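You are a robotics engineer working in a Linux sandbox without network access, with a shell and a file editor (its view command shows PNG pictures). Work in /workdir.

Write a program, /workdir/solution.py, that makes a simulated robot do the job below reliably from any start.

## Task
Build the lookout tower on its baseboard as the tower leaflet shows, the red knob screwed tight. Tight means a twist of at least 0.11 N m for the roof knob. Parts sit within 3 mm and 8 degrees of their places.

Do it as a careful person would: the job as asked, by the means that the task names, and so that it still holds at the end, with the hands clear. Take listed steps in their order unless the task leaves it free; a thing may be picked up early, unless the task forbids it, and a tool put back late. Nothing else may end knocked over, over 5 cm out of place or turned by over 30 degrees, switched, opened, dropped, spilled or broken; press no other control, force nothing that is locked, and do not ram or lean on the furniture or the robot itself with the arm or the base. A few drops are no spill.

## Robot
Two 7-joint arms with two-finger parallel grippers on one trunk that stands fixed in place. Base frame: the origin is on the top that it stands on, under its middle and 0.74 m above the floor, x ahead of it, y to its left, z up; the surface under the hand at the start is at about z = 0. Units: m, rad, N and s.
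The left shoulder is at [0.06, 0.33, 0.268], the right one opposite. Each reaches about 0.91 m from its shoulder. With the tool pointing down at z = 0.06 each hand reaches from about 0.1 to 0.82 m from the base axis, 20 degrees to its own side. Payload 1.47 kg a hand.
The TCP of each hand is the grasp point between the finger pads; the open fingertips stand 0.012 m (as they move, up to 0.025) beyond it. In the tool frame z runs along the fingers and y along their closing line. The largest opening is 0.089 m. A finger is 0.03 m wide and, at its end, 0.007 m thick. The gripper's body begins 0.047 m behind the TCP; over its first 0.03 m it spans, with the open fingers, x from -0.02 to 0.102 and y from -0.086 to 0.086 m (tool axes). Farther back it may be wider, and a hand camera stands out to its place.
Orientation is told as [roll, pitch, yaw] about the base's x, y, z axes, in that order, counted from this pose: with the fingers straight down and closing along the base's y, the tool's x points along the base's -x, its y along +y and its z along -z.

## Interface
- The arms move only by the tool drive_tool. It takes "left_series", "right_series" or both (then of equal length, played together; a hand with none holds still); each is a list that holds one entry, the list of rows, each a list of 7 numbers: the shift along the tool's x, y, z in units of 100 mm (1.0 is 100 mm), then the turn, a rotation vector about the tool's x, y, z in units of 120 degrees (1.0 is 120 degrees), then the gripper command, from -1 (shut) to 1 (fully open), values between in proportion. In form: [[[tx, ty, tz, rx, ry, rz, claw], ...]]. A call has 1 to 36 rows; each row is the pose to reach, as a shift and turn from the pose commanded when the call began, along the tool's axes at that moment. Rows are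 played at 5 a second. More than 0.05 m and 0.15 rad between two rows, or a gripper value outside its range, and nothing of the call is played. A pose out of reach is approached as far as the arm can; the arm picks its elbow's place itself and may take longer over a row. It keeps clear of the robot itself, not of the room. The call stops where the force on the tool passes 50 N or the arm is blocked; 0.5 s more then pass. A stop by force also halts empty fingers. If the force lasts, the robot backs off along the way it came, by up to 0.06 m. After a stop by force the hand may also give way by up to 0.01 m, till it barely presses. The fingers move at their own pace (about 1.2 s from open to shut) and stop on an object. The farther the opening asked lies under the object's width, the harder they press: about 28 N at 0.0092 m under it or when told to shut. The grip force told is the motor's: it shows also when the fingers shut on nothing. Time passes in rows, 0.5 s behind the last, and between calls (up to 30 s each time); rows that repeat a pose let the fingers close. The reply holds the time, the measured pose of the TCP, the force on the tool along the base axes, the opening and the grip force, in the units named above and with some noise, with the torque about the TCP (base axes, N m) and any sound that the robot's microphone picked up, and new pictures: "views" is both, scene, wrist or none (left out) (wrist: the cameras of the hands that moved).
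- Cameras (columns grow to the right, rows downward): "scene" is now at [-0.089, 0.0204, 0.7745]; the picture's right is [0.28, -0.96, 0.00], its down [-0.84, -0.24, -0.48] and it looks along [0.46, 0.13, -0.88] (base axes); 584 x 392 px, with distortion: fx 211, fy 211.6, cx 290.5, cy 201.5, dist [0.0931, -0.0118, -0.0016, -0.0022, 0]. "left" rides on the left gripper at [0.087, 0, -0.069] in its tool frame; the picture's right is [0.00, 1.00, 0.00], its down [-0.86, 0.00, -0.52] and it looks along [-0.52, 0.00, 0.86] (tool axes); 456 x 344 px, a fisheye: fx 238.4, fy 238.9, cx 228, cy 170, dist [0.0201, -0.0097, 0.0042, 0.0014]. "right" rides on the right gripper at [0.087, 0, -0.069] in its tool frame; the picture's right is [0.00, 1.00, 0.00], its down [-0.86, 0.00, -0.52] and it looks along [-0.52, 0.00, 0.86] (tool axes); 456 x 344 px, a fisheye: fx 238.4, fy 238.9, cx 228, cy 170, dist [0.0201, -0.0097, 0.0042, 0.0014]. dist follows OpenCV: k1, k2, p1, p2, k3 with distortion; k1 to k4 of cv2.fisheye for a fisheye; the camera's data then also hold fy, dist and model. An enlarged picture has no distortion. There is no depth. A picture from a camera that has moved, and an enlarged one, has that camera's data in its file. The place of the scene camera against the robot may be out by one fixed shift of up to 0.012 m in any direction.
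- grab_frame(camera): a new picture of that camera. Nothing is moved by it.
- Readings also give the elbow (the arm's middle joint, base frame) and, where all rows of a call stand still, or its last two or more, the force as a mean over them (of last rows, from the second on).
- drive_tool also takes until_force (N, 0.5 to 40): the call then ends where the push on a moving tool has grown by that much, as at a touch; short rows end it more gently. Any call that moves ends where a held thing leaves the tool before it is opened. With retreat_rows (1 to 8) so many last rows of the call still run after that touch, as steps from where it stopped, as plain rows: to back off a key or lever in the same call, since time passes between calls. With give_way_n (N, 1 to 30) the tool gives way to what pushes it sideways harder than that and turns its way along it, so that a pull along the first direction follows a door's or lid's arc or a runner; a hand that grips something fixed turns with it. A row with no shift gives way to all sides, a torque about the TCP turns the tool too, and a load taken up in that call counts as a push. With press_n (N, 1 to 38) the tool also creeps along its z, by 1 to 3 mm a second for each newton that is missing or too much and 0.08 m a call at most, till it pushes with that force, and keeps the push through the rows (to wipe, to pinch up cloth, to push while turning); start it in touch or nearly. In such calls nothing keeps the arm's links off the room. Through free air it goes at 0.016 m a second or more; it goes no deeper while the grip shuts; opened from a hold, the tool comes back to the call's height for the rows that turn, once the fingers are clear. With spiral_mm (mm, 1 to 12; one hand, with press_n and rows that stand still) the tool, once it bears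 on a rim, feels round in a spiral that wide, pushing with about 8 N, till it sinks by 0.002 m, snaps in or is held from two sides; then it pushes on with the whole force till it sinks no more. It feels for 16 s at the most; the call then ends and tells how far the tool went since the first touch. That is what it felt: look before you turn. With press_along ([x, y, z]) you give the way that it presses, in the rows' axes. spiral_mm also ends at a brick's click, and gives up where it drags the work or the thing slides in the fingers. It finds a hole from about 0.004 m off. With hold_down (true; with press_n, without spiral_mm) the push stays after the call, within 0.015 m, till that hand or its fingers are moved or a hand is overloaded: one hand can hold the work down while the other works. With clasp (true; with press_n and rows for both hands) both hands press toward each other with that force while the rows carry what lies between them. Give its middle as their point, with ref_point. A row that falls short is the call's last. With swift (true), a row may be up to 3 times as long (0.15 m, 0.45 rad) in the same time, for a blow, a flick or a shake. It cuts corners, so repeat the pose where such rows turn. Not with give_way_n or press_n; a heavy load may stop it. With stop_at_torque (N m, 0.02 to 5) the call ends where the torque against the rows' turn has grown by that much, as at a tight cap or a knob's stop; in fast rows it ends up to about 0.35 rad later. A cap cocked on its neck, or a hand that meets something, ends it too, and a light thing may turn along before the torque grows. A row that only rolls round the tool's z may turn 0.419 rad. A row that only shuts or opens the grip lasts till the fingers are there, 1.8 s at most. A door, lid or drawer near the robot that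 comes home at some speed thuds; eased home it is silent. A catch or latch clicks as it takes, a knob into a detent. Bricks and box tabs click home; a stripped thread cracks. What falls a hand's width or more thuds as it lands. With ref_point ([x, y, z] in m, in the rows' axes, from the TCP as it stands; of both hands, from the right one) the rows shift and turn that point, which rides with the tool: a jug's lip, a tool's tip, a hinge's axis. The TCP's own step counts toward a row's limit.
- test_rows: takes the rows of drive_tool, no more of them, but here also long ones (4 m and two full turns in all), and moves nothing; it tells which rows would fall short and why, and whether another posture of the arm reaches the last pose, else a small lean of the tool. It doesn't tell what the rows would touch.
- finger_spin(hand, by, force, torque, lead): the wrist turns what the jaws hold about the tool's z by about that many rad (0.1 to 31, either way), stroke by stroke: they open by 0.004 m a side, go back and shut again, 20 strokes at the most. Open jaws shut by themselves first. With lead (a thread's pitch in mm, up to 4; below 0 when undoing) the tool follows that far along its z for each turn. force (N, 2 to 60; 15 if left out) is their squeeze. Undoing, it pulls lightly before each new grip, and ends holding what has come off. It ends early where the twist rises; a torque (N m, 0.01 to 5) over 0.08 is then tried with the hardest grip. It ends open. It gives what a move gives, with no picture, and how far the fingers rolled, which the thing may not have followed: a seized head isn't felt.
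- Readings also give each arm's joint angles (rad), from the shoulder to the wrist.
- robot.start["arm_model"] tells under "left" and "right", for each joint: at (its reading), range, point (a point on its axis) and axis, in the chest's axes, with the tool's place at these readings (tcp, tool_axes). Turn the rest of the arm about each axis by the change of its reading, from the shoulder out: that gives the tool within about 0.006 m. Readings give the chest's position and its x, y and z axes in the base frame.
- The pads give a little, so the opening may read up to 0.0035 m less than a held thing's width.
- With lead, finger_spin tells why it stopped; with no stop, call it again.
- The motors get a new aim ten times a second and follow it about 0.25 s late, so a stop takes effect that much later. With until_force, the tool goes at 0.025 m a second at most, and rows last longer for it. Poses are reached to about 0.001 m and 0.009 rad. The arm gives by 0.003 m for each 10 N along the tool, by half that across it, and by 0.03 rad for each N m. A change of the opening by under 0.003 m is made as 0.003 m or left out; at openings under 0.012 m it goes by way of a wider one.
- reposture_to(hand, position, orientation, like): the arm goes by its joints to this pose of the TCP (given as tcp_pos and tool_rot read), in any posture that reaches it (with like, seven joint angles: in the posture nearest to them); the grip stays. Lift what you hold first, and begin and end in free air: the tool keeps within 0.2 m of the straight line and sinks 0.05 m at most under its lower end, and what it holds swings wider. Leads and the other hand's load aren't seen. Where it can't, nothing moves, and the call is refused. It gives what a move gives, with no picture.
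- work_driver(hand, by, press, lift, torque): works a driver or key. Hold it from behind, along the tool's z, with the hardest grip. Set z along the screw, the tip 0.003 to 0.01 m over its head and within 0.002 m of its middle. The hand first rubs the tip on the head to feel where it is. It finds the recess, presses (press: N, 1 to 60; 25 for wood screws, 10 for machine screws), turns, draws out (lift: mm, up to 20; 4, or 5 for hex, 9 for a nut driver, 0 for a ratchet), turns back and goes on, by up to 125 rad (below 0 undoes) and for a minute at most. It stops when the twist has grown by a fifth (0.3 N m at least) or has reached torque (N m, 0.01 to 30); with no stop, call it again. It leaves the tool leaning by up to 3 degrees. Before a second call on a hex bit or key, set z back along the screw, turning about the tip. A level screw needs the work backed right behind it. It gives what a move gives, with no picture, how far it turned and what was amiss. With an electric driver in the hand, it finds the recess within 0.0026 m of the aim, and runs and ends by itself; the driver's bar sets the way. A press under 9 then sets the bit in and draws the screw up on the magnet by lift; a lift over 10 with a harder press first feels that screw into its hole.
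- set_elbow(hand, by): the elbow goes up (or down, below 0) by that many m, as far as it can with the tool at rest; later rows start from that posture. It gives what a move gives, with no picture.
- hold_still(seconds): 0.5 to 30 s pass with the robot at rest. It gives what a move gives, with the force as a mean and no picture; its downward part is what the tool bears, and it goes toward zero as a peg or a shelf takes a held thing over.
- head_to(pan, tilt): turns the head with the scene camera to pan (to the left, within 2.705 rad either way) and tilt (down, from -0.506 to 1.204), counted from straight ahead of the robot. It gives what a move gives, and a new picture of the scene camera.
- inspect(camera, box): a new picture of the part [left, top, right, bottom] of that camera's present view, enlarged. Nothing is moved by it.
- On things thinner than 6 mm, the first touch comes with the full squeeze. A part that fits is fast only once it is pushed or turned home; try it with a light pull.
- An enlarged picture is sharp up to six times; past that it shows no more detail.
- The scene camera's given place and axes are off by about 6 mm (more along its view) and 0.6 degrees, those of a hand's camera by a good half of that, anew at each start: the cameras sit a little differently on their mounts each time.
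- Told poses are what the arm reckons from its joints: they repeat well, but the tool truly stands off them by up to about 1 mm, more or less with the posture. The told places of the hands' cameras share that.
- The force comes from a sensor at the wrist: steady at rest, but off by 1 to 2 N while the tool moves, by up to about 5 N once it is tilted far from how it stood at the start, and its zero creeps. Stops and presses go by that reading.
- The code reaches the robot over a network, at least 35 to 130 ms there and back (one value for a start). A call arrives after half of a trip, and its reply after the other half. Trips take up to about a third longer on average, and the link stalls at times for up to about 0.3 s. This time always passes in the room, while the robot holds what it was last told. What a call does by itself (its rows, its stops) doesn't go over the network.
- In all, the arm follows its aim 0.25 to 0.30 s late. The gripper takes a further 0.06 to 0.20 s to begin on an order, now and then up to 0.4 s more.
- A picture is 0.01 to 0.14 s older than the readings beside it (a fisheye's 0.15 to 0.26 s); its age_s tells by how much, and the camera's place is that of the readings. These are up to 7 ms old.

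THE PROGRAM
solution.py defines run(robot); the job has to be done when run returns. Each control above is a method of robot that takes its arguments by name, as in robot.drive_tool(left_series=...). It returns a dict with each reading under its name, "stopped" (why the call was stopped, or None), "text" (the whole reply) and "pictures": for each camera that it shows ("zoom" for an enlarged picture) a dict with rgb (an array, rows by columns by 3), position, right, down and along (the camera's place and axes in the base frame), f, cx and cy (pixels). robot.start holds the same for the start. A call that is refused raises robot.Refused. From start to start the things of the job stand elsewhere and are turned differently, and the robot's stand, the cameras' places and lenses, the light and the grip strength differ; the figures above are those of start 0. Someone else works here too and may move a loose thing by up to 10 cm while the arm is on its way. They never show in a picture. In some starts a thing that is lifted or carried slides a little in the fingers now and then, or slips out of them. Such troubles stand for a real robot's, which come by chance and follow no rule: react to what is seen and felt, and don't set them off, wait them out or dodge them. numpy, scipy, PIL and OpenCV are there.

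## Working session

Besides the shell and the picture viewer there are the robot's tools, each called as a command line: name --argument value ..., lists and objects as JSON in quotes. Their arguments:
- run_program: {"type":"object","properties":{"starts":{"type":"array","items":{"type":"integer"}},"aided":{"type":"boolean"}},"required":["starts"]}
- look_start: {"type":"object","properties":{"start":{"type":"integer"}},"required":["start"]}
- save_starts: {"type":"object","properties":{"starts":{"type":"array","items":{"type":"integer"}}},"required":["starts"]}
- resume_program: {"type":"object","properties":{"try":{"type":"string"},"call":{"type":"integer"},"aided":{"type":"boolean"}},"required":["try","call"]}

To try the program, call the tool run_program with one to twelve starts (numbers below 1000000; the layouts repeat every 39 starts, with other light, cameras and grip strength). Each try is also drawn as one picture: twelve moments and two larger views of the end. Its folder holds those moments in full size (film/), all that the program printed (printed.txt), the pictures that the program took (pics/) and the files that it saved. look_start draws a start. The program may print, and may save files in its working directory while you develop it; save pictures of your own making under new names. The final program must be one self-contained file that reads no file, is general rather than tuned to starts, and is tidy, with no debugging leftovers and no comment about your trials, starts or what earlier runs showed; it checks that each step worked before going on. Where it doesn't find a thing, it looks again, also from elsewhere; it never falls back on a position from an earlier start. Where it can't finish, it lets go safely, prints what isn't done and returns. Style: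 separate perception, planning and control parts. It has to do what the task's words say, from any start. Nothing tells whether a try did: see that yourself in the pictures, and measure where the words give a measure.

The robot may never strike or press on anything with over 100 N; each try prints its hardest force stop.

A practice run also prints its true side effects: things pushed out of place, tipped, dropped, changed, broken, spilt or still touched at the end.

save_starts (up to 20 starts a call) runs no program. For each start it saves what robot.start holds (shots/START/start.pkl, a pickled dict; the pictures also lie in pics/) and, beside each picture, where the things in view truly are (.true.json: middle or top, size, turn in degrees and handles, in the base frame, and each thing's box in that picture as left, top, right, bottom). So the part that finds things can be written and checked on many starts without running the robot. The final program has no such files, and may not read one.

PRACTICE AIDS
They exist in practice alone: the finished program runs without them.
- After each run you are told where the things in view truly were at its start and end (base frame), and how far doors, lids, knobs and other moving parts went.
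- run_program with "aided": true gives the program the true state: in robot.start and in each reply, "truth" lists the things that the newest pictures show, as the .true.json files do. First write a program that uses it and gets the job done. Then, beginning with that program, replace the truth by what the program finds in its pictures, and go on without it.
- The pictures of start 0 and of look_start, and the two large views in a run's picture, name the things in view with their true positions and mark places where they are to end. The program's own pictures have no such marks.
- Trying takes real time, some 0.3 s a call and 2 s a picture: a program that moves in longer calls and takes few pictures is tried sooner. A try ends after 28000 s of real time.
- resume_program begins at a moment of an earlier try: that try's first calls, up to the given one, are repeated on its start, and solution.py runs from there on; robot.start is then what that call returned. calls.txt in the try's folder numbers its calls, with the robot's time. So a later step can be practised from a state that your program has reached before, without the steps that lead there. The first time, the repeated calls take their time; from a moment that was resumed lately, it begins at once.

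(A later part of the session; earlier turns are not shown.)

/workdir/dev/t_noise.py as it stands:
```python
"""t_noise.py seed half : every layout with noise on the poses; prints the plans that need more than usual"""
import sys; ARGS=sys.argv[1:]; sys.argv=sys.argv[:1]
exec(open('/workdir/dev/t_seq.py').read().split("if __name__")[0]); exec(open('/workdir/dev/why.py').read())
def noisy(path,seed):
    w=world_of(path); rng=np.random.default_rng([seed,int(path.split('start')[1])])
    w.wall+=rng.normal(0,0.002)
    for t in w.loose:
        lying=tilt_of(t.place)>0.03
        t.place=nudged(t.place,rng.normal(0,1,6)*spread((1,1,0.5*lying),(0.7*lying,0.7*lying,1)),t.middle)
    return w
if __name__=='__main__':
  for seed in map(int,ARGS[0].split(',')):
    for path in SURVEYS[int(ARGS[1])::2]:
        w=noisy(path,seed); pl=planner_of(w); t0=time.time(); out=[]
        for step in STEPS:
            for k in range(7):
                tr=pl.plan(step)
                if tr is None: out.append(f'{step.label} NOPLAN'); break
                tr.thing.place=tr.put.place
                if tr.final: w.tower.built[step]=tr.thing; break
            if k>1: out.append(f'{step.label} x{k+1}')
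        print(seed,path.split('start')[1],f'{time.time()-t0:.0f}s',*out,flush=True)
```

```bash
cd /workdir; cat dev/p60_hand.py; cat dev/why.py
```

```text
# ======================================================================================
# Control
# ======================================================================================

class Trouble(Exception):
    """Something did not go as planned."""


class Refusal(Trouble):
    """The robot would not make a move."""


class Rig:
    """The robot and its latest readings."""

    def __init__(self, robot):
        self.robot, self.readings = robot, dict(robot.start)

    def call(self, control, **arguments):
        try:
            reply = getattr(self.robot, control)(**arguments)
        except self.robot.Refused as refusal:
            raise Refusal(f'{control} was refused: {refusal}') from None
        self.readings.update(reply)
        return reply


class Hand:
    """One arm with its gripper and its camera."""

    GIVE = 0.4 * MM

    def __init__(self, rig, world, side):
        self.rig, self.world, self.side = rig, world, side
        self.pilot, self.device = Pilot(world, side), Camera()
        self.lens = View(rig.readings['pictures'][side], self.device)
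        self.lens_in_tool = inverse(self.tool) @ self.lens.told
        self.aim, self.opening = self.tool, MAX_OPENING
        self.other = self.load = self.visit = None
        self.at_rest = True

    def _reading(self, name):
        return np.array(self.rig.readings[f'{self.side}_{name}'], float)

    @property
    def tool(self):
        return pose(self._reading('tcp_pos'), Rotation.from_euler('xyz', self._reading('tool_rot')).as_matrix() @ TOOL_DOWN)

    @property
    def joints(self):
        return self._reading('joint angles')

    @property
    def width(self):
        return float(self._reading('width'))

    @property
    def load_covers(self):
        return [(self.load.thing.part.shape, self.tool @ self.load.in_tool, 1.5 * MM)] if self.load else []

    def grips(self, grasp):
        return -4.5 * MM < self.width - grasp.width < 3 * MM

    def _move(self, control, aim, **arguments):
        """Makes a call that moves the arm and keeps track of the commanded pose; tells why it stopped, if it did."""
        stopped = self.rig.call(control, **arguments)['stopped']
        self.at_rest = False
        self.other.pilot.other_joints = self.joints
        miss = (np.inf, np.inf) if stopped or aim is None else apart(aim, self.tool)
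        self.aim = aim if np.all(np.less(miss, (1.5 * MM, 0.02))) else self.tool
        if aim is not None and not stopped and np.any(np.greater(miss, (9 * MM, 0.08))):
            stopped = 'the tool fell short'
        if self.load and not self.grips(self.load.grasp):
            raise Trouble(f'the {self.load.thing.part.name} slipped out of the fingers')
        return stopped

    def _rows(self, poses):
        claw = float(np.clip(2 * self.opening / MAX_OPENING - 1, -1, 1))
        steps = [inverse(self.aim) @ target for target in poses]
        rows = [[*map(float, step[:3, 3] * 10), *map(float, turn_vector(step) / np.radians(120)), claw] for step in steps]
        return {f'{self.side}_series': [rows]}

    def through(self, stations, step=0.02, **options):
        """Takes the tool along straight lines from station to station; tells why it stopped, if it did."""
        poses = []
        for start, end in zip([self.aim, *stations], stations):
            distance, angle = apart(start, end)
            count = int(max(distance / step, angle / 0.1)) + 1
            poses += [blend(start, end, k / count) for k in range(1, count + 1)]
        for batch in itertools.batched(poses, 30):
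            stopped = self._move('drive_tool', batch[-1], **self._rows(batch), **options)
            if stopped:
                return stopped
        return None

    def feel(self, stations, step=2 * MM, near=0.0, push=4.5):
        """Goes gently through stations and tells whether it met something: twice in one place, or once near the end."""
        met = None
        for _ in range(8):
            if not self.through(stations, step, until_force=push):
                return False
            if apart(stations[-1], self.tool)[0] < near or (met is not None and apart(met, self.tool)[0] < 1.5 * MM):
                break
            met = self.tool
            passed = np.argmin([np.dot(apart(station, met), (1, 0.1)) for station in stations])
            stations = stations[passed + 1:] or stations[-1:]
        return True

    def glide(self, stations, push=7):
        """Goes through stations where nothing should be in the way."""
        if self.feel(stations, 0.02, push=push) and apart(stations[-1], self.tool)[0] > 1.5 * MM:
            raise Trouble('the hand met something')

    def press_down(self, force, spiral_mm=0):
        """Pushes straight down from where the hand is, with spiral_mm feeling round for a way on; then eases off."""
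        options = {'press_n': force, 'press_along': (self.aim[:3, :3].T @ -EZ).tolist()}
        self._move('drive_tool', None, **self._rows([self.aim] * 8), **options, **({'spiral_mm': spiral_mm} if spiral_mm else {}))
        push = self._reading('wrist_force')[2]
        if push > 3:
            self.through([shifted(self.aim, EZ * push * self.GIVE)])

    def spin(self, angle, lead, torque):
        """Turns what lies between the fingers, and tells whether the torque was reached. The fingers end open."""
        stopped = self._move('finger_spin', None, hand=self.side, by=angle, lead=lead, torque=torque)
        self.opening = self.width
        return 'twist' in (stopped or '')

    def tighten(self, torque):
        """Turns what lies between the fingers in small steps up to the torque, and gives the highest torque felt.

        It bears down meanwhile, so that the work does not turn along on the table. The fingers end open.
        """
        def twist():
            self.settle()
            return self._reading('ft_torque')[2]

        opening, step, steps = self.opening, 0.06, 15
        self.glide([self.aim @ yawed((0, 0, 0), min(0.0, self.pilot.arm.spare_roll(self.joints) - step * steps))])
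        self.set_opening(0.0)
        self.through([shifted(self.aim, -EZ * 5 * MM)])
        zero, peak = twist(), 0.0
        for _ in range(steps):
            self.through([self.aim @ yawed((0, 0, 0), step)])
            peak = max(peak, twist() - zero)
            note('twist', round(peak, 2), self._reading('wrist_force'))
            if peak >= torque:
                break
        self.through([shifted(self.aim @ yawed((0, 0, 0), -4 * step), EZ * 3 * MM)])
        self.set_opening(opening)
        return peak

    def unscrew(self, lead):
        """Undoes what lies between the fingers, and tells whether it has come off and is held."""
        stopped = self._move('finger_spin', None, hand=self.side, by=-25.0, lead=-lead, torque=0.3)
        self.opening = self.width
        return 'off' in (stopped or '')

    def set_opening(self, opening):
        self.opening = float(np.clip(opening, 0, MAX_OPENING))
        self.through([self.aim])

    def let_go(self, opening):
        self.load = None
        self.set_opening(opening)

    def enter(self, hold):
        """Goes to the top of a hold's way down."""
        self.other.park()
        self.travel(hold.high)
        way = [shifted(hold.tool, shift) for shift in hold.way[::2]]
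        if 'fall short' in self.rig.call('test_rows', **self._rows(way[::-1] + way))['text']:
            raise Trouble('the arm cannot get down there and up again')
        self.visit = hold

    def withdraw(self):
        """Leaves the hold that it visits by that hold's way up."""
        if self.visit:
            way, rise = self.visit.way, self.aim[2, 3] - self.visit.tool[2, 3]
            here = [np.interp(rise, way[:, 2], column) for column in way.T]
            self.glide([shifted(self.aim, shift - here) for shift in way if shift[2] > rise + 2 * MM], 15)
            self.visit = None

    def travel(self, goal):
        """Goes to a posture through free air."""
        self.withdraw()
        if np.abs(goal - self.joints).max() < 0.02:
            return
        way = self.pilot.route(self.joints, goal, self.width, self.load)
        if way is None:
            raise Trouble('no free way for the arm')
        for a, b in zip([self.joints, *way], way):
            for joints in self.pilot.hops(a, b):
                self._hop(joints)

    def _hop(self, joints):
        """Goes to a nearby posture. Where the robot refuses that, the tool goes part of the way in plain rows first."""
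        arm = self.pilot.arm
        tool = arm.forward(joints)[0][0]
        for share in (0.3, 0.5, 1.0):
            try:
                stopped = self._move('reposture_to', tool, hand=self.side, position=tool[:3, 3].tolist(),
                                     orientation=roll_pitch_yaw(tool[:3, :3] @ TOOL_DOWN), like=joints.tolist())
            except Refusal:
                self.glide(list(arm.forward(self.joints + np.linspace(0, share, 9)[1:, None] * (joints - self.joints))[0]), 12)
                continue
            if stopped or np.linalg.norm(np.diff(arm.balls([self.joints, joints])[0], axis=0), axis=2).max() > 0.08:
                raise Trouble(f'the arm did not get to its posture: {stopped}')
            return

    def park(self):
        self.travel(self.pilot.parking)

    def settle(self):
        if not self.at_rest:
            self.rig.call('hold_still', seconds=0.5)
            self.at_rest = True

    def look(self, point, radius):
        """An enlarged picture of what lies within radius of the point."""
        self.settle()
        self.lens.told = self.tool @ self.lens_in_tool
        size = np.array(self.lens.rgb.shape[1::-1])
        half = np.clip(self.lens.focal[0] * np.arctan2(radius, np.linalg.norm(point - self.lens.eye)), 38, size[1] / 2)
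        centre = np.clip(self.lens.project(point), half, size - half)
        box = [int(round(edge)) for edge in (*(centre - half), *(centre + half))]
        picture = self.rig.call('inspect', camera=self.side, box=box)['pictures']['zoom']
        covers = [(gripper_shape(round(self.width / MM)), self.tool, 1.0 * MM)]
        covers += [(links_shape(hand.pilot.arm, hand.joints), np.eye(4), 0.0) for hand in (self, self.other)]
        return View(picture, self.device, covers)

    def look_around(self, point, radius, distance, slants, count, earlier=(), aim=None):
        """Pictures of one place from up to count sides, unlike each other and the earlier eye points."""
        self.withdraw()
        self.other.park()
        joints, sights, costs = self.pilot.viewpoints(point, distance, slants, self.width, aim)
        seen = [unit(point - eye) for eye in earlier]
        views = []
        while len(views) < count and np.isfinite(costs).any():
            novelty = np.arccos(np.clip(sights @ np.transpose(seen), -1, 1)).min(1) if seen else 0.0
            best = np.argmin(costs + 0.35 * self.pilot.arm.travel(self.joints, joints) - 4 * np.minimum(novelty, 0.9))
            costs[best] = np.inf
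            if self.pilot.route(self.joints, joints[best], self.width, self.load):
                self.travel(joints[best])
                views.append(self.look(point, radius))
                seen.append(sights[best])
        return views
def why(pl,thing,sides=SIDES,show=6):
  for side in sides:
    S=Site(pl.pilots[side],thing,thing.place); c=collections.Counter(); best=[]
    for g in thing.part.grasps:
        tools=S.places@g.tool; cases=np.flatnonzero(tools[:,2,2]<0.1)
        if not len(cases): c['up']+=1; continue
        fl,ar=S._room(tools[cases],g.width,False); ok=(fl>0.8*MM)&(ar>2*MM)
        k=np.argmax(np.minimum(fl-0.8*MM,ar-2*MM)); best.append((round(min(fl[k]-0.8*MM,ar[k]-2*MM)/MM,1),round(fl[k]/MM,1),round(ar[k]/MM,1),round(g.width/MM),tools[cases[k],:3,2].round(2).tolist(),tools[cases[k],:3,1].round(2).tolist()))
        if not ok.any(): c['floor' if (fl<0.8*MM).all() else 'around']+=1; continue
        j,cost=S.pilot.postures(tools[cases[ok]])
        if not np.isfinite(cost).any():
            jj,re=S.pilot.arm.solve(tools[cases[ok]]); c['posture' if re.any() else 'reach']+=1
            continue
        h=S.hold(g)
        if h: c['ok' if S.pilot.route(S.pilot.parking,h.high,h.opening) else 'route']+=1
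        else:
            t=tools[cases[ok]][np.argmin(cost)]; room=max(S._opening(np.array([shifted(t,s) for s in way]),g) for way in S.ways)
            c['opening' if room[0]<2.2*MM else 'way']+=1
    print(side,dict(c)); 
  for b in sorted(best,reverse=True)[:show]: print('  ',b)
```

run_program --starts '[78,79,80,81,82,83,84,85,86,87,88,89]'

```text
start 78: the program ran to its end; ended at 1470 s after 668 calls; force stops 0; side effects: none; picture: runs/032_start78/film.png
truly, at the start (base frame, m): tower baseboard middle [0.347, 0.149, 0.018], turned 90.0 degrees; tower leg middle [0.239, 0.595, 0.067], turned -99.0 degrees; tower leg middle [0.229, 0.534, 0.067], turned -99.0 degrees; tower leg middle [0.22, 0.473, 0.067], turned -99.0 degrees; tower leg middle [0.211, 0.412, 0.067], turned -99.0 degrees; brace frame middle [0.371, 0.532, 0.022], turned -99.0 degrees; tower platform middle [0.181, -0.165, 0.061], turned -178.0 degrees; lookout room middle [0.309, -0.27, 0.031], turned 26.0 degrees; tower roof middle [0.408, -0.113, 0.027], turned -15.0 degrees; toy ladder middle [0.5, 0.423, 0.051], turned -98.0 degrees; roof knob middle [0.231, -0.266, 0.021], turned 78.0 degrees; tower leaflet middle [0.604, -0.075, 0.133], turned -90.0 degrees; steamer leaflet middle [0.604, 0.385, 0.133], turned -90.0 degrees; lookout board middle [0.32, -0.181, 0.005], turned -76.0 degrees; trestle board middle [0.314, 0.49, 0.009], turned -99.0 degrees
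truly, at the end (base frame, m): tower baseboard middle [0.346, 0.147, 0.018], turned 91.0 degrees; tower leg middle [0.368, 0.112, 0.079], turned -28.0 degrees; tower leg middle [0.366, 0.183, 0.079], turned -102.0 degrees; tower leg middle [0.294, 0.182, 0.079], turned 117.0 degrees; tower leg middle [0.296, 0.11, 0.079], turned 117.0 degrees; brace frame middle [0.331, 0.147, 0.074], turned -89.0 degrees; tower platform middle [0.331, 0.147, 0.178], turned 1.0 degrees; lookout room middle [0.331, 0.147, 0.16], turned 91.0 degrees; tower roof middle [0.331, 0.147, 0.2], turned 91.0 degrees; toy ladder middle [0.399, 0.148, 0.089], turned -89.0 degrees; roof knob middle [0.331, 0.147, 0.234], turned 96.0 degrees; long rough log middle [0.218, -0.57, 0.137], turned -91.0 degrees; long notched log middle [0.372, -0.549, 0.145], turned -91.0 degrees; short rough log middle [0.172, -0.55, 0.137], turned -92.0 degrees; longest rough log middle [0.305, -0.6, 0.137], turned -89.0 degrees; long notched log middle [0.407, -0.55, 0.145], turned -91.0 degrees
truly, parts that move: mitre lock knob turns from 0 (shut) to 120 (open) degrees: 0 at the start, 0 to 0 on the way, 0 at the end; mitre gauge head turns from 0 (shut) to 60 (open) degrees: 0 at the start, 0 to 0 on the way, 0 at the end
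leg 4: the leg slipped out of the fingers
leg 4: the leg slipped out of the fingers
ladder: the ladder slipped out of the fingers
The tower is built.

start 79: the program ran to its end; ended at 1390 s after 617 calls; force stops 0; side effects: none; picture: runs/032_start79/film.png
truly, at the start (base frame, m): tower baseboard middle [0.289, 0.015, 0.018], turned -156.0 degrees; tower leg middle [0.193, 0.46, 0.067], turned -84.0 degrees; tower leg middle [0.2, 0.398, 0.067], turned -84.0 degrees; tower leg middle [0.206, 0.337, 0.067], turned -84.0 degrees; tower leg middle [0.213, 0.275, 0.067], turned -84.0 degrees; brace frame middle [0.337, 0.432, 0.022], turned -84.0 degrees; tower platform middle [0.239, -0.195, 0.061], turned 28.0 degrees; lookout room middle [0.274, -0.364, 0.031], turned 47.0 degrees; tower roof middle [0.409, -0.307, 0.027], turned -167.0 degrees; toy ladder middle [0.405, 0.274, 0.077], turned 152.0 degrees; roof knob middle [0.498, -0.23, 0.016], turned -21.0 degrees; tower leaflet middle [0.604, -0.175, 0.133], turned -90.0 degrees; lookout board middle [0.325, -0.265, 0.005], turned -90.0 degrees; steamer leaflet middle [0.604, 0.285, 0.133], turned -90.0 degrees; trestle board middle [0.293, 0.377, 0.009], turned -84.0 degrees
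truly, at the end (base frame, m): tower baseboard middle [0.289, 0.015, 0.018], turned -156.0 degrees; tower leg middle [0.313, 0.049, 0.079], turned -106.0 degrees; tower leg middle [0.277, -0.046, 0.079], turned -156.0 degrees; tower leg middle [0.343, -0.016, 0.079], turned -85.0 degrees; tower leg middle [0.248, 0.019, 0.079], turned -144.0 degrees; brace frame middle [0.295, 0.001, 0.074], turned -156.0 degrees; tower platform middle [0.295, 0.001, 0.178], turned 24.0 degrees; lookout room middle [0.295, 0.002, 0.16], turned -67.0 degrees; tower roof middle [0.295, 0.002, 0.2], turned -67.0 degrees; toy ladder middle [0.267, 0.064, 0.089], turned 24.0 degrees; roof knob middle [0.295, 0.001, 0.234], turned 58.0 degrees; long notched log middle [0.372, -0.649, 0.145], turned -91.0 degrees; short rough log middle [0.172, -0.65, 0.137], turned -92.0 degrees; long rough log middle [0.218, -0.67, 0.137], turned -91.0 degrees; shortest rough log middle [0.125, -0.64, 0.137], turned -90.0 degrees; long notched log middle [0.407, -0.65, 0.145], turned -91.0 degrees
truly, parts that move: mitre lock knob turns from 0 (shut) to 120 (open) degrees: -0 at the start, -0 to -0 on the way, -0 at the end
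knob: the fingers missed the knob
knob: the knob is not where it was
knob: the knob is not where it was
The tower is built.

start 80: the program ran to its end; ended at 1112 s after 508 calls; force stops 0; side effects: none; picture: runs/032_start80/film.png
truly, at the start (base frame, m): tower baseboard middle [0.256, -0.04, 0.018], turned -6.0 degrees; tower leg middle [0.203, 0.381, 0.067], turned -82.0 degrees; tower leg middle [0.212, 0.319, 0.067], turned -82.0 degrees; tower leg middle [0.221, 0.258, 0.067], turned -82.0 degrees; tower leg middle [0.23, 0.197, 0.067], turned -82.0 degrees; brace frame middle [0.348, 0.359, 0.022], turned -82.0 degrees; tower platform middle [0.254, -0.323, 0.061], turned -92.0 degrees; lookout room middle [0.222, -0.486, 0.031], turned 179.0 degrees; tower roof middle [0.43, -0.348, 0.027], turned -119.0 degrees; toy ladder middle [0.409, 0.241, 0.077], turned 26.0 degrees; roof knob middle [0.19, -0.415, 0.021], turned 38.0 degrees; steamer leaflet middle [0.604, 0.185, 0.133], turned -90.0 degrees; lookout board middle [0.316, -0.38, 0.005], turned -92.0 degrees; tower leaflet middle [0.604, -0.275, 0.133], turned -90.0 degrees; trestle board middle [0.306, 0.302, 0.009], turned -82.0 degrees; long notched log middle [0.372, -0.749, 0.145], turned -90.0 degrees
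truly, at the end (base frame, m): tower baseboard middle [0.257, -0.04, 0.018], turned -6.0 degrees; tower leg middle [0.226, 0.014, 0.079], turned -89.0 degrees; tower leg middle [0.298, 0.007, 0.079], turned -4.0 degrees; tower leg middle [0.29, -0.065, 0.079], turned -10.0 degrees; tower leg middle [0.219, -0.057, 0.079], turned -70.0 degrees; brace frame middle [0.258, -0.025, 0.074], turned -6.0 degrees; tower platform middle [0.259, -0.025, 0.178], turned 84.0 degrees; lookout room middle [0.259, -0.025, 0.16], turned 174.0 degrees; tower roof middle [0.259, -0.025, 0.2], turned 174.0 degrees; toy ladder middle [0.251, -0.092, 0.089], turned 174.0 degrees; roof knob middle [0.259, -0.025, 0.234], turned 74.0 degrees; long notched log middle [0.372, -0.749, 0.145], turned -90.0 degrees; short rough log middle [0.172, -0.75, 0.137], turned -91.0 degrees; long rough log middle [0.218, -0.77, 0.137], turned -91.0 degrees; shortest rough log middle [0.125, -0.74, 0.137], turned -90.0 degrees; mitre lock knob middle [0.017, -0.72, 0.187], turned to -0.0 degrees (shut 0.0, open 120.0)
truly, parts that move: mitre lock knob turns from 0 (shut) to 120 (open) degrees: -0 at the start, -0 to -0 on the way, -0 at the end; mitre gauge head turns from 0 (shut) to 60 (open) degrees: -0 at the start, -0 to -0 on the way, -0 at the end
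knob: the knob is not where it was
The tower is built.

start 81: the program ran to its end; ended at 993 s after 446 calls; force stops 0; side effects: none; picture: runs/032_start81/film.png
truly, at the start (base frame, m): tower baseboard middle [0.351, 0.082, 0.018], turned 18.0 degrees; tower leg middle [0.229, 0.508, 0.067], turned -89.0 degrees; tower leg middle [0.23, 0.446, 0.067], turned -89.0 degrees; tower leg middle [0.231, 0.384, 0.067], turned -89.0 degrees; tower leg middle [0.232, 0.322, 0.067], turned -89.0 degrees; brace frame middle [0.37, 0.467, 0.022], turned -89.0 degrees; tower platform middle [0.214, -0.204, 0.061], turned 139.0 degrees; lookout room middle [0.346, -0.396, 0.029], turned 176.0 degrees; tower roof middle [0.417, -0.193, 0.027], turned -115.0 degrees; toy ladder middle [0.346, 0.371, 0.077], turned 128.0 degrees; roof knob middle [0.345, -0.277, 0.021], turned 83.0 degrees; steamer leaflet middle [0.604, 0.285, 0.133], turned -90.0 degrees; tower leaflet middle [0.597, -0.163, 0.133], turned -89.0 degrees; trestle board middle [0.32, 0.417, 0.009], turned -89.0 degrees; lookout board middle [0.29, -0.238, 0.005], turned -103.0 degrees
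truly, at the end (base frame, m): tower baseboard middle [0.352, 0.082, 0.018], turned 17.0 degrees; tower leg middle [0.324, 0.051, 0.079], turned 87.0 degrees; tower leg middle [0.393, 0.073, 0.079], turned -32.0 degrees; tower leg middle [0.371, 0.141, 0.079], turned -31.0 degrees; tower leg middle [0.302, 0.119, 0.079], turned -47.0 degrees; brace frame middle [0.347, 0.096, 0.074], turned 17.0 degrees; tower platform middle [0.347, 0.096, 0.178], turned -163.0 degrees; lookout room middle [0.348, 0.096, 0.16], turned -73.0 degrees; tower roof middle [0.348, 0.096, 0.2], turned -163.0 degrees; toy ladder middle [0.368, 0.031, 0.089], turned 17.0 degrees; roof knob middle [0.347, 0.096, 0.234], turned 162.0 degrees; long notched log middle [0.372, -0.649, 0.145], turned -91.0 degrees; short rough log middle [0.172, -0.65, 0.137], turned -92.0 degrees; long rough log middle [0.218, -0.67, 0.137], turned -91.0 degrees; shortest rough log middle [0.125, -0.64, 0.137], turned -90.0 degrees; long notched log middle [0.407, -0.65, 0.145], turned -91.0 degrees
The tower is built.

start 82: the program ran to its end; ended at 1017 s after 450 calls; force stops 0; side effects: none; picture: runs/032_start82/film.png
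truly, at the start (base frame, m): tower baseboard middle [0.294, 0.073, 0.018], turned 119.0 degrees; tower leg middle [0.199, 0.48, 0.067], turned -80.0 degrees; tower leg middle [0.21, 0.419, 0.067], turned -80.0 degrees; tower leg middle [0.221, 0.358, 0.067], turned -80.0 degrees; tower leg middle [0.232, 0.297, 0.067], turned -80.0 degrees; brace frame middle [0.345, 0.463, 0.022], turned -80.0 degrees; tower platform middle [0.185, -0.138, 0.06], turned -29.0 degrees; lookout room middle [0.254, -0.38, 0.031], turned 165.0 degrees; tower roof middle [0.383, -0.205, 0.027], turned -9.0 degrees; toy ladder middle [0.299, 0.328, 0.077], turned 125.0 degrees; roof knob middle [0.337, -0.329, 0.021], turned -74.0 degrees; tower leaflet middle [0.585, -0.181, 0.133], turned -90.0 degrees; steamer leaflet middle [0.604, 0.285, 0.133], turned -90.0 degrees; lookout board middle [0.303, -0.29, 0.005], turned -104.0 degrees; trestle board middle [0.304, 0.404, 0.009], turned -80.0 degrees
truly, at the end (base frame, m): tower baseboard middle [0.294, 0.073, 0.018], turned 119.0 degrees; tower leg middle [0.33, 0.052, 0.079], turned -176.0 degrees; tower leg middle [0.295, 0.114, 0.079], turned 119.0 degrees; tower leg middle [0.267, 0.017, 0.079], turned 135.0 degrees; tower leg middle [0.233, 0.08, 0.079], turned 145.0 degrees; brace frame middle [0.281, 0.066, 0.074], turned 118.0 degrees; tower platform middle [0.281, 0.066, 0.178], turned -152.0 degrees; lookout room middle [0.281, 0.066, 0.16], turned 28.0 degrees; tower roof middle [0.281, 0.066, 0.2], turned 28.0 degrees; toy ladder middle [0.341, 0.098, 0.089], turned 118.0 degrees; roof knob middle [0.281, 0.066, 0.234], turned 97.0 degrees; long notched log middle [0.372, -0.649, 0.145], turned -91.0 degrees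; short rough log middle [0.172, -0.65, 0.137], turned -92.0 degrees; long rough log middle [0.218, -0.67, 0.137], turned -91.0 degrees; shortest rough log middle [0.125, -0.64, 0.137], turned -90.0 degrees; long notched log middle [0.407, -0.65, 0.145], turned -91.0 degrees
The tower is built.

start 83: the program ran to its end; ended at 1010 s after 461 calls; force stops 0; side effects: none; picture: runs/032_start83/film.png
truly, at the start (base frame, m): tower baseboard middle [0.265, -0.077, 0.018], turned 178.0 degrees; tower leg middle [0.213, 0.384, 0.067], turned -82.0 degrees; tower leg middle [0.221, 0.322, 0.067], turned -82.0 degrees; tower leg middle [0.229, 0.261, 0.067], turned -82.0 degrees; tower leg middle [0.237, 0.199, 0.067], turned -82.0 degrees; brace frame middle [0.357, 0.359, 0.022], turned -82.0 degrees; tower platform middle [0.232, -0.261, 0.061], turned 46.0 degrees; lookout room middle [0.207, -0.436, 0.031], turned -73.0 degrees; tower roof middle [0.399, -0.315, 0.027], turned 72.0 degrees; toy ladder middle [0.417, 0.279, 0.077], turned -150.0 degrees; roof knob middle [0.394, -0.231, 0.021], turned 41.0 degrees; tower leaflet middle [0.59, -0.285, 0.133], turned -91.0 degrees; steamer leaflet middle [0.604, 0.185, 0.133], turned -90.0 degrees; lookout board middle [0.325, -0.319, 0.005], turned -90.0 degrees; long notched log middle [0.477, -0.75, 0.145], turned -90.0 degrees; long notched log middle [0.442, -0.75, 0.145], turned -90.0 degrees
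truly, at the end (base frame, m): tower baseboard middle [0.265, -0.077, 0.018], turned 178.0 degrees; tower leg middle [0.228, -0.127, 0.079], turned -114.0 degrees; tower leg middle [0.3, -0.129, 0.079], turned -106.0 degrees; tower leg middle [0.23, -0.055, 0.079], turned -88.0 degrees; tower leg middle [0.302, -0.057, 0.079], turned -60.0 degrees; brace frame middle [0.265, -0.092, 0.074], turned 178.0 degrees; tower platform middle [0.265, -0.092, 0.178], turned -92.0 degrees; lookout room middle [0.266, -0.092, 0.16], turned -92.0 degrees; tower roof middle [0.266, -0.092, 0.2], turned 178.0 degrees; toy ladder middle [0.267, -0.024, 0.089], turned 178.0 degrees; roof knob middle [0.265, -0.092, 0.234], turned -5.0 degrees; long notched log middle [0.372, -0.749, 0.145], turned -90.0 degrees; short rough log middle [0.172, -0.75, 0.137], turned -91.0 degrees; long rough log middle [0.218, -0.77, 0.137], turned -91.0 degrees; shortest rough log middle [0.125, -0.74, 0.137], turned -90.0 degrees; mitre lock knob middle [0.017, -0.72, 0.187], turned to -0.0 degrees (shut 0.0, open 120.0)
truly, parts that move: mitre lock knob turns from 0 (shut) to 120 (open) degrees: -0 at the start, -0 to -0 on the way, -0 at the end
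The tower is built.

start 84: the program ran to its end; ended at 1013 s after 468 calls; force stops 0; side effects: none; picture: runs/032_start84/film.png
truly, at the start (base frame, m): tower baseboard middle [0.307, 0.029, 0.018], turned 95.0 degrees; tower leg middle [0.219, 0.448, 0.067], turned -93.0 degrees; tower leg middle [0.215, 0.386, 0.067], turned -93.0 degrees; tower leg middle [0.212, 0.325, 0.067], turned -93.0 degrees; tower leg middle [0.208, 0.263, 0.067], turned -93.0 degrees; brace frame middle [0.356, 0.397, 0.022], turned -93.0 degrees; tower platform middle [0.195, -0.156, 0.061], turned 31.0 degrees; lookout room middle [0.41, -0.294, 0.031], turned -85.0 degrees; tower roof middle [0.4, -0.18, 0.027], turned 49.0 degrees; toy ladder middle [0.411, 0.27, 0.077], turned 158.0 degrees; roof knob middle [0.391, -0.378, 0.021], turned 119.0 degrees; tower leaflet middle [0.592, -0.206, 0.133], turned -91.0 degrees; steamer leaflet middle [0.604, 0.285, 0.133], turned -90.0 degrees; lookout board middle [0.279, -0.269, 0.005], turned -98.0 degrees; trestle board middle [0.303, 0.35, 0.009], turned -93.0 degrees
truly, at the end (base frame, m): tower baseboard middle [0.307, 0.029, 0.018], turned 95.0 degrees; tower leg middle [0.331, -0.005, 0.079], turned 142.0 degrees; tower leg middle [0.325, 0.066, 0.079], turned 80.0 degrees; tower leg middle [0.26, -0.011, 0.079], turned 172.0 degrees; tower leg middle [0.253, 0.06, 0.079], turned -63.0 degrees; brace frame middle [0.292, 0.028, 0.074], turned 94.0 degrees; tower platform middle [0.292, 0.028, 0.178], turned -176.0 degrees; lookout room middle [0.292, 0.028, 0.16], turned -86.0 degrees; tower roof middle [0.292, 0.027, 0.2], turned 4.0 degrees; toy ladder middle [0.36, 0.033, 0.089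], turned 95.0 degrees; roof knob middle [0.292, 0.028, 0.234], turned -152.0 degrees; long notched log middle [0.372, -0.649, 0.145], turned -91.0 degrees; short rough log middle [0.172, -0.65, 0.137], turned -92.0 degrees; long rough log middle [0.218, -0.67, 0.137], turned -91.0 degrees; shortest rough log middle [0.125, -0.64, 0.137], turned -90.0 degrees; long notched log middle [0.407, -0.65, 0.145], turned -91.0 degrees
truly, parts that move: mitre lock knob turns from 0 (shut) to 120 (open) degrees: -0 at the start, -0 to -0 on the way, -0 at the end
knob: the knob is not where it was
The tower is built.

start 85: the program ran to its end; ended at 968 s after 450 calls; force stops 0; side effects: none; picture: runs/032_start85/film.png
truly, at the start (base frame, m): tower baseboard middle [0.266, 0.129, 0.018], turned 102.0 degrees; tower leg middle [0.204, 0.564, 0.067], turned -88.0 degrees; tower leg middle [0.206, 0.502, 0.067], turned -88.0 degrees; tower leg middle [0.208, 0.44, 0.067], turned -88.0 degrees; tower leg middle [0.211, 0.378, 0.067], turned -88.0 degrees; brace frame middle [0.345, 0.526, 0.022], turned -88.0 degrees; tower platform middle [0.183, -0.127, 0.059], turned 90.0 degrees; lookout room middle [0.361, -0.047, 0.028], turned 43.0 degrees; tower roof middle [0.429, -0.176, 0.027], turned 8.0 degrees; toy ladder middle [0.331, 0.357, 0.077], turned 19.0 degrees; roof knob middle [0.344, -0.219, 0.021], turned 140.0 degrees; tower leaflet middle [0.604, -0.075, 0.133], turned -90.0 degrees; steamer leaflet middle [0.604, 0.385, 0.133], turned -90.0 degrees; trestle board middle [0.297, 0.474, 0.009], turned -88.0 degrees; lookout board middle [0.335, -0.193, 0.005], turned -93.0 degrees
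truly, at the end (base frame, m): tower baseboard middle [0.266, 0.129, 0.018], turned 102.0 degrees; tower leg middle [0.294, 0.098, 0.079], turned -90.0 degrees; tower leg middle [0.279, 0.168, 0.079], turned 124.0 degrees; tower leg middle [0.209, 0.153, 0.079], turned 179.0 degrees; tower leg middle [0.224, 0.083, 0.079], turned 160.0 degrees; brace frame middle [0.251, 0.126, 0.074], turned -169.0 degrees; tower platform middle [0.251, 0.126, 0.178], turned -79.0 degrees; lookout room middle [0.251, 0.126, 0.16], turned 11.0 degrees; tower roof middle [0.251, 0.126, 0.2], turned 12.0 degrees; toy ladder middle [0.318, 0.14, 0.089], turned 101.0 degrees; roof knob middle [0.251, 0.126, 0.234], turned -117.0 degrees; long rough log middle [0.218, -0.57, 0.137], turned -91.0 degrees; long notched log middle [0.372, -0.549, 0.145], turned -90.0 degrees; short rough log middle [0.172, -0.55, 0.137], turned -91.0 degrees; longest rough log middle [0.305, -0.6, 0.137], turned -89.0 degrees; long notched log middle [0.407, -0.55, 0.145], turned -91.0 degrees
truly, parts that move: mitre lock knob turns from 0 (shut) to 120 (open) degrees: -0 at the start, -0 to -0 on the way, -0 at the end; mitre gauge head turns from 0 (shut) to 60 (open) degrees: -0 at the start, -0 to -0 on the way, -0 at the end
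The tower is built.

start 86: the program ran to its end; ended at 1123 s after 509 calls; force stops 0; side effects: none; picture: runs/032_start86/film.png
truly, at the start (base frame, m): tower baseboard middle [0.279, 0.057, 0.018], turned -61.0 degrees; tower leg middle [0.227, 0.479, 0.067], turned -102.0 degrees; tower leg middle [0.213, 0.419, 0.067], turned -102.0 degrees; tower leg middle [0.2, 0.358, 0.067], turned -102.0 degrees; tower leg middle [0.187, 0.297, 0.067], turned -102.0 degrees; brace frame middle [0.354, 0.407, 0.022], turned -102.0 degrees; tower platform middle [0.211, -0.15, 0.061], turned 74.0 degrees; lookout room middle [0.394, -0.281, 0.031], turned -47.0 degrees; tower roof middle [0.433, -0.177, 0.027], turned 179.0 degrees; toy ladder middle [0.426, 0.382, 0.077], turned 93.0 degrees; roof knob middle [0.288, -0.398, 0.021], turned 31.0 degrees; tower leaflet middle [0.604, -0.175, 0.133], turned -90.0 degrees; lookout board middle [0.335, -0.279, 0.005], turned -96.0 degrees; steamer leaflet middle [0.604, 0.285, 0.133], turned -90.0 degrees; trestle board middle [0.295, 0.369, 0.009], turned -102.0 degrees
truly, at the end (base frame, m): tower baseboard middle [0.279, 0.057, 0.018], turned -61.0 degrees; tower leg middle [0.243, 0.077, 0.079], turned 77.0 degrees; tower leg middle [0.279, 0.015, 0.079], turned -117.0 degrees; tower leg middle [0.341, 0.05, 0.079], turned -88.0 degrees; tower leg middle [0.305, 0.113, 0.079], turned -61.0 degrees; brace frame middle [0.292, 0.064, 0.074], turned -61.0 degrees; tower platform middle [0.292, 0.064, 0.178], turned 29.0 degrees; lookout room middle [0.292, 0.064, 0.16], turned 29.0 degrees; tower roof middle [0.292, 0.064, 0.2], turned -61.0 degrees; toy ladder middle [0.233, 0.03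, 0.089], turned -61.0 degrees; roof knob middle [0.292, 0.064, 0.234], turned -102.0 degrees; long notched log middle [0.372, -0.649, 0.145], turned -90.0 degrees; short rough log middle [0.172, -0.65, 0.137], turned -91.0 degrees; long rough log middle [0.218, -0.67, 0.137], turned -91.0 degrees; shortest rough log middle [0.125, -0.64, 0.137], turned -90.0 degrees; long notched log middle [0.407, -0.65, 0.145], turned -91.0 degrees
lookout room: something has been moved
The tower is built.

start 87: the program ran to its end; ended at 989 s after 449 calls; force stops 0; side effects: none; picture: runs/032_start87/film.png
truly, at the start (base frame, m): tower baseboard middle [0.299, 0.022, 0.018], turned 137.0 degrees; tower leg middle [0.232, 0.387, 0.067], turned -93.0 degrees; tower leg middle [0.229, 0.326, 0.067], turned -93.0 degrees; tower leg middle [0.225, 0.264, 0.067], turned -93.0 degrees; tower leg middle [0.222, 0.202, 0.067], turned -93.0 degrees; brace frame middle [0.37, 0.337, 0.022], turned -93.0 degrees; tower platform middle [0.19, -0.234, 0.06], turned 50.0 degrees; lookout room middle [0.288, -0.444, 0.031], turned 162.0 degrees; tower roof middle [0.408, -0.186, 0.025], turned 93.0 degrees; toy ladder middle [0.436, 0.21, 0.077], turned -23.0 degrees; roof knob middle [0.339, -0.366, 0.021], turned -108.0 degrees; steamer leaflet middle [0.604, 0.185, 0.133], turned -90.0 degrees; tower leaflet middle [0.604, -0.275, 0.133], turned -90.0 degrees; lookout board middle [0.335, -0.326, 0.005], turned -92.0 degrees; trestle board middle [0.317, 0.289, 0.009], turned -93.0 degrees
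truly, at the end (base frame, m): tower baseboard middle [0.299, 0.022, 0.018], turned 137.0 degrees; tower leg middle [0.287, 0.061, 0.079], turned -45.0 degrees; tower leg middle [0.291, -0.04, 0.079], turned -64.0 degrees; tower leg middle [0.238, 0.009, 0.079], turned -20.0 degrees; tower leg middle [0.34, 0.013, 0.079], turned -122.0 degrees; brace frame middle [0.289, 0.011, 0.074], turned 136.0 degrees; tower platform middle [0.29, 0.011, 0.178], turned -43.0 degrees; lookout room middle [0.29, 0.011, 0.16], turned -133.0 degrees; tower roof middle [0.289, 0.011, 0.2], turned -133.0 degrees; toy ladder middle [0.335, 0.06, 0.089], turned 137.0 degrees; roof knob middle [0.29, 0.011, 0.234], turned -45.0 degrees; long notched log middle [0.372, -0.749, 0.145], turned -91.0 degrees; short rough log middle [0.172, -0.75, 0.137], turned -92.0 degrees; long rough log middle [0.218, -0.77, 0.137], turned -91.0 degrees; shortest rough log middle [0.125, -0.74, 0.137], turned -90.0 degrees; mitre lock knob middle [0.017, -0.72, 0.187], turned to -0.0 degrees (shut 0.0, open 120.0)
truly, parts that move: mitre lock knob turns from 0 (shut) to 120 (open) degrees: -0 at the start, -0 to -0 on the way, -0 at the end
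The tower is built.

start 88: the program ran to its end; ended at 1195 s after 549 calls; force stops 0; side effects: none; picture: runs/032_start88/film.png
truly, at the start (base frame, m): tower baseboard middle [0.344, 0.178, 0.018], turned 69.0 degrees; tower leg middle [0.24, 0.571, 0.067], turned -88.0 degrees; tower leg middle [0.242, 0.509, 0.067], turned -88.0 degrees; tower leg middle [0.244, 0.447, 0.067], turned -88.0 degrees; tower leg middle [0.245, 0.385, 0.067], turned -88.0 degrees; brace frame middle [0.382, 0.532, 0.022], turned -88.0 degrees; tower platform middle [0.231, -0.254, 0.061], turned 77.0 degrees; lookout room middle [0.397, -0.225, 0.031], turned -98.0 degrees; tower roof middle [0.37, -0.033, 0.027], turned 171.0 degrees; toy ladder middle [0.097, 0.577, 0.007], turned 69.0 degrees; roof knob middle [0.349, -0.138, 0.021], turned -11.0 degrees; tower leaflet middle [0.604, -0.075, 0.133], turned -90.0 degrees; steamer leaflet middle [0.604, 0.385, 0.133], turned -90.0 degrees; lookout board middle [0.329, -0.165, 0.005], turned -81.0 degrees; trestle board middle [0.333, 0.48, 0.009], turned -88.0 degrees
truly, at the end (base frame, m): tower baseboard middle [0.344, 0.178, 0.018], turned 69.0 degrees; tower leg middle [0.35, 0.137, 0.079], turned -130.0 degrees; tower leg middle [0.376, 0.204, 0.079], turned 58.0 degrees; tower leg middle [0.309, 0.23, 0.079], turned -158.0 degrees; tower leg middle [0.283, 0.162, 0.079], turned -151.0 degrees; brace frame middle [0.33, 0.183, 0.074], turned -21.0 degrees; tower platform middle [0.33, 0.183, 0.178], turned 69.0 degrees; lookout room middle [0.33, 0.184, 0.16], turned -22.0 degrees; tower roof middle [0.33, 0.183, 0.2], turned 158.0 degrees; toy ladder middle [0.393, 0.159, 0.089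], turned -111.0 degrees; roof knob middle [0.33, 0.183, 0.234], turned -36.0 degrees; long rough log middle [0.218, -0.57, 0.137], turned -91.0 degrees; long notched log middle [0.372, -0.549, 0.145], turned -91.0 degrees; short rough log middle [0.172, -0.55, 0.137], turned -92.0 degrees; longest rough log middle [0.305, -0.6, 0.137], turned -89.0 degrees; long notched log middle [0.407, -0.55, 0.145], turned -91.0 degrees
truly, parts that move: mitre lock knob turns from 0 (shut) to 120 (open) degrees: -0 at the start, -0 to -0 on the way, -0 at the end; mitre gauge head turns from 0 (shut) to 60 (open) degrees: -0 at the start, -0 to -0 on the way, -0 at the end
brace frame: the brace frame slipped out of the fingers
roof: something has been moved
The tower is built.

start 89: the program ran to its end; ended at 1261 s after 551 calls; force stops 0; side effects: none; picture: runs/032_start89/film.png
truly, at the start (base frame, m): tower baseboard middle [0.302, -0.036, 0.018], turned -136.0 degrees; tower leg middle [0.249, 0.383, 0.067], turned -94.0 degrees; tower leg middle [0.245, 0.321, 0.067], turned -94.0 degrees; tower leg middle [0.24, 0.259, 0.067], turned -94.0 degrees; tower leg middle [0.236, 0.197, 0.067], turned -94.0 degrees; brace frame middle [0.386, 0.33, 0.022], turned -94.0 degrees; tower platform middle [0.249, -0.263, 0.061], turned -143.0 degrees; lookout room middle [0.173, -0.446, 0.029], turned -158.0 degrees; tower roof middle [0.427, -0.499, 0.027], turned -157.0 degrees; toy ladder middle [0.194, 0.258, 0.077], turned 102.0 degrees; roof knob middle [0.299, -0.44, 0.021], turned 21.0 degrees; lookout board middle [0.329, -0.364, 0.005], turned -94.0 degrees; tower leaflet middle [0.599, -0.279, 0.133], turned -91.0 degrees;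 steamer leaflet middle [0.604, 0.185, 0.133], turned -90.0 degrees
truly, at the end (base frame, m): tower baseboard middle [0.302, -0.036, 0.018], turned -136.0 degrees; tower leg middle [0.262, -0.047, 0.079], turned 123.0 degrees; tower leg middle [0.363, -0.048, 0.079], turned 133.0 degrees; tower leg middle [0.312, -0.098, 0.079], turned 173.0 degrees; tower leg middle [0.313, 0.003, 0.079], turned -20.0 degrees; brace frame middle [0.312, -0.047, 0.074], turned -136.0 degrees; tower platform middle [0.312, -0.047, 0.178], turned -47.0 degrees; lookout room middle [0.312, -0.047, 0.16], turned 133.0 degrees; tower roof middle [0.312, -0.047, 0.2], turned 44.0 degrees; toy ladder middle [0.265, 0.002, 0.089], turned -136.0 degrees; roof knob middle [0.312, -0.047, 0.234], turned 21.0 degrees; long notched log middle [0.372, -0.749, 0.145], turned -91.0 degrees; short rough log middle [0.172, -0.75, 0.137], turned -92.0 degrees; long rough log middle [0.218, -0.77, 0.137], turned -91.0 degrees; shortest rough log middle [0.125, -0.74, 0.137], turned -90.0 degrees; mitre lock knob middle [0.017, -0.72, 0.187], turned to -0.0 degrees (shut 0.0, open 120.0)
truly, parts that move: mitre gauge head turns from 0 (shut) to 60 (open) degrees: -0 at the start, -0 to -0 on the way, -0 at the end; mitre lock knob turns from 0 (shut) to 120 (open) degrees: -0 at the start, -0 to -0 on the way, -0 at the end
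ladder: the ladder slipped out of the fingers
The tower is built.
```

```bash
cd /workdir; cp solution.py /workdir/dev/solution_032.py; ls runs/032_start79 | head; ls runs/032_start79/pics | wc -l; grep -n "finger_spin" runs/032_start79/calls.txt; tail -80 runs/032_start79/calls.txt | cut -c1-200 | head -50
```

```text
calls.txt
film
film.png
pics
printed.txt
solution.py
290
545:545 1183.2 s finger_spin
547:547 1246.6 s finger_spin
549:549 1282.7 s finger_spin
538 1114.2 s hold_still
539 1114.3 s inspect
540 1115.6 s drive_tool
541 1116.7 s hold_still
542 1116.8 s inspect
543 1117.8 s drive_tool
544 1120.2 s drive_tool
545 1183.2 s finger_spin
546 1184.0 s drive_tool
547 1246.6 s finger_spin
548 1247.4 s drive_tool
549 1282.7 s finger_spin
550 1283.5 s drive_tool
551 1284.4 s drive_tool
552 1285.8 s drive_tool
553 1286.6 s drive_tool
554 1287.7 s hold_still
555 1288.6 s drive_tool
556 1289.7 s hold_still
557 1290.5 s drive_tool
558 1291.6 s hold_still
559 1292.4 s drive_tool
560 1293.5 s hold_still
561 1294.3 s drive_tool
562 1295.4 s hold_still
563 1296.3 s drive_tool
564 1297.4 s hold_still
565 1298.2 s drive_tool
566 1299.3 s hold_still
567 1300.1 s drive_tool
568 1301.2 s hold_still
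569 1302.4 s drive_tool
570 1303.7 s drive_tool
571 1304.9 s drive_tool
572 1307.7 s drive_tool
573 1308.8 s hold_still
574 1308.9 s inspect
575 1310.8 s drive_tool
576 1313.0 s reposture_to
577 1315.3 s reposture_to
578 1317.3 s reposture_to
579 1317.4 s test_rows
580 1318.5 s hold_still
581 1318.6 s inspect
582 1325.4 s drive_tool
583 1326.5 s hold_still
584 1326.6 s inspect
585 1329.3 s drive_tool
586 1331.2 s drive_tool
587 1339.1 s drive_tool
```

View /workdir/runs/032_start79/film.png

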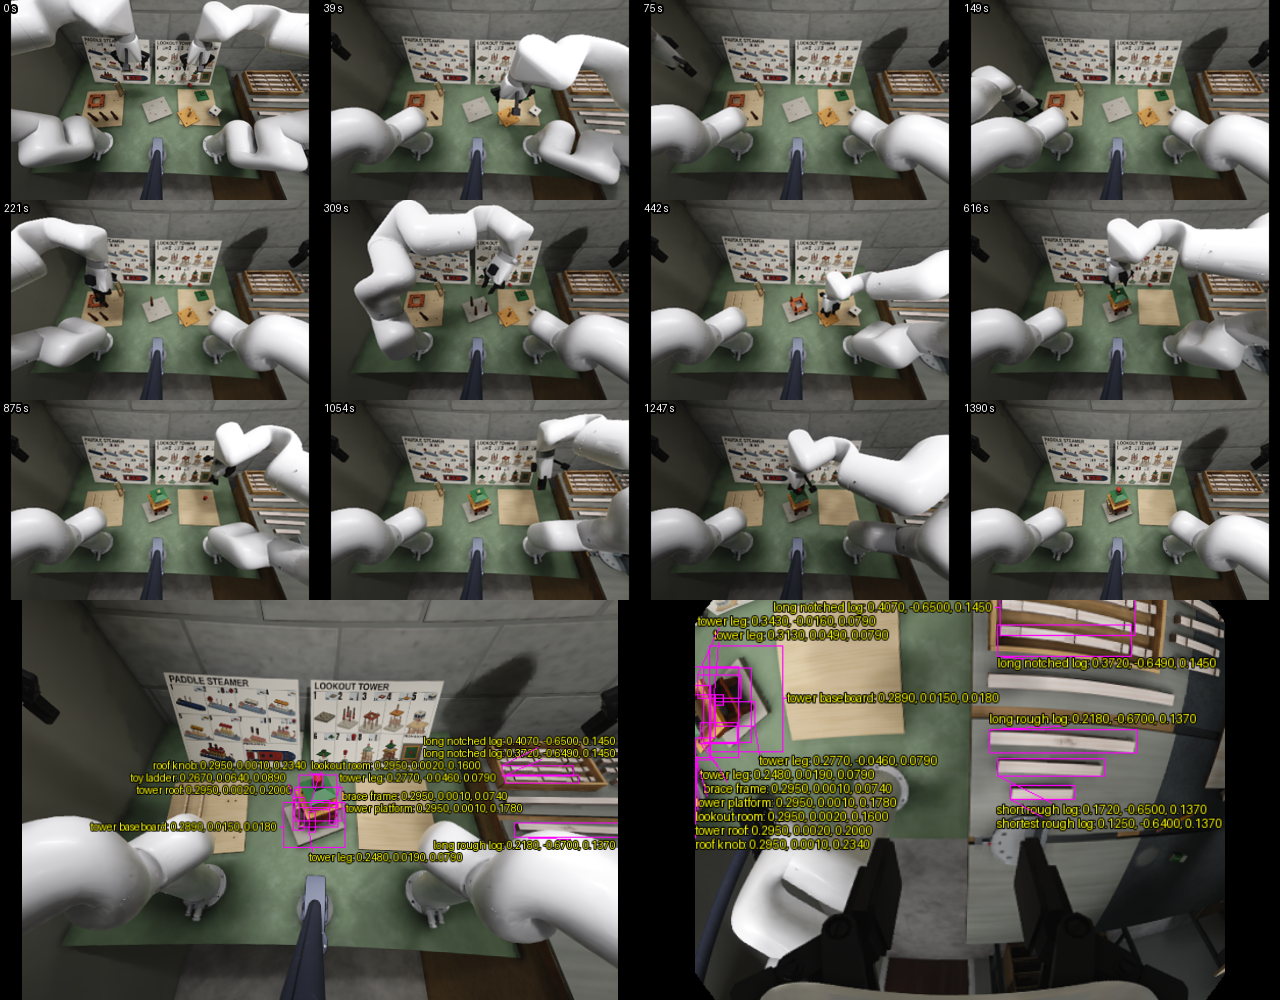

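```bash
cd /workdir; python3 - <<'E'
import glob
for d in sorted(glob.glob('runs/032_start*')):
    c=[l.split()[-1] for l in open(d+'/calls.txt') if l.strip()]
    ks=[i for i,x in enumerate(c) if x=='finger_spin']
    rest=c[ks[-1]+1:]; i=rest.index('hold_still'); n=0
    while rest[i+1:i+3]==['drive_tool','hold_still']: i+=2; n+=1
    print(d,len(ks),'spins; tightening steps',n, rest[:5])
E
export OMP_NUM_THREADS=1 OPENBLAS_NUM_THREADS=1; (python3 dev/t_noise.py 1,2,3 0 > /tmp/noise0.txt 2>&1 &); (python3 dev/t_noise.py 1,2,3 1 > /tmp/noise1.txt 2>&1 &) ; sleep 560; cat /tmp/noise0.txt /tmp/noise1.txt | awk 'NF>3'; cat /tmp/noise?.txt | wc -l
```

```text
runs/032_start78 3 spins; tightening steps 7 ['drive_tool', 'drive_tool', 'drive_tool', 'drive_tool', 'hold_still']
runs/032_start79 3 spins; tightening steps 7 ['drive_tool', 'drive_tool', 'drive_tool', 'drive_tool', 'hold_still']
runs/032_start80 3 spins; tightening steps 5 ['drive_tool', 'drive_tool', 'drive_tool', 'drive_tool', 'hold_still']
runs/032_start81 3 spins; tightening steps 6 ['drive_tool', 'drive_tool', 'drive_tool', 'drive_tool', 'hold_still']
runs/032_start82 3 spins; tightening steps 5 ['drive_tool', 'drive_tool', 'drive_tool', 'drive_tool', 'hold_still']
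runs/032_start83 3 spins; tightening steps 5 ['drive_tool', 'drive_tool', 'drive_tool', 'drive_tool', 'hold_still']
runs/032_start84 3 spins; tightening steps 6 ['drive_tool', 'drive_tool', 'drive_tool', 'drive_tool', 'hold_still']
runs/032_start85 3 spins; tightening steps 5 ['drive_tool', 'drive_tool', 'drive_tool', 'drive_tool', 'hold_still']
runs/032_start86 3 spins; tightening steps 7 ['drive_tool', 'drive_tool', 'drive_tool', 'drive_tool', 'hold_still']
runs/032_start87 3 spins; tightening steps 5 ['drive_tool', 'drive_tool', 'drive_tool', 'drive_tool', 'hold_still']
runs/032_start88 3 spins; tightening steps 6 ['drive_tool', 'drive_tool', 'drive_tool', 'drive_tool', 'hold_still']
runs/032_start89 3 spins; tightening steps 5 ['drive_tool', 'drive_tool', 'drive_tool', 'drive_tool', 'hold_still']
1 8 61s knob x3
1 12 52s knob x3
1 30 65s knob x3
1 1 37s knob x3
1 21 56s knob x3
1 25 55s knob x3
1 29 36s knob x3
34
```

```bash
sleep 570; cat /tmp/noise0.txt /tmp/noise1.txt | grep -v "knob x3$" | awk 'NF>3'; cat /tmp/noise?.txt | wc -l
```

```text
1 37 70s ladder x3
61
```

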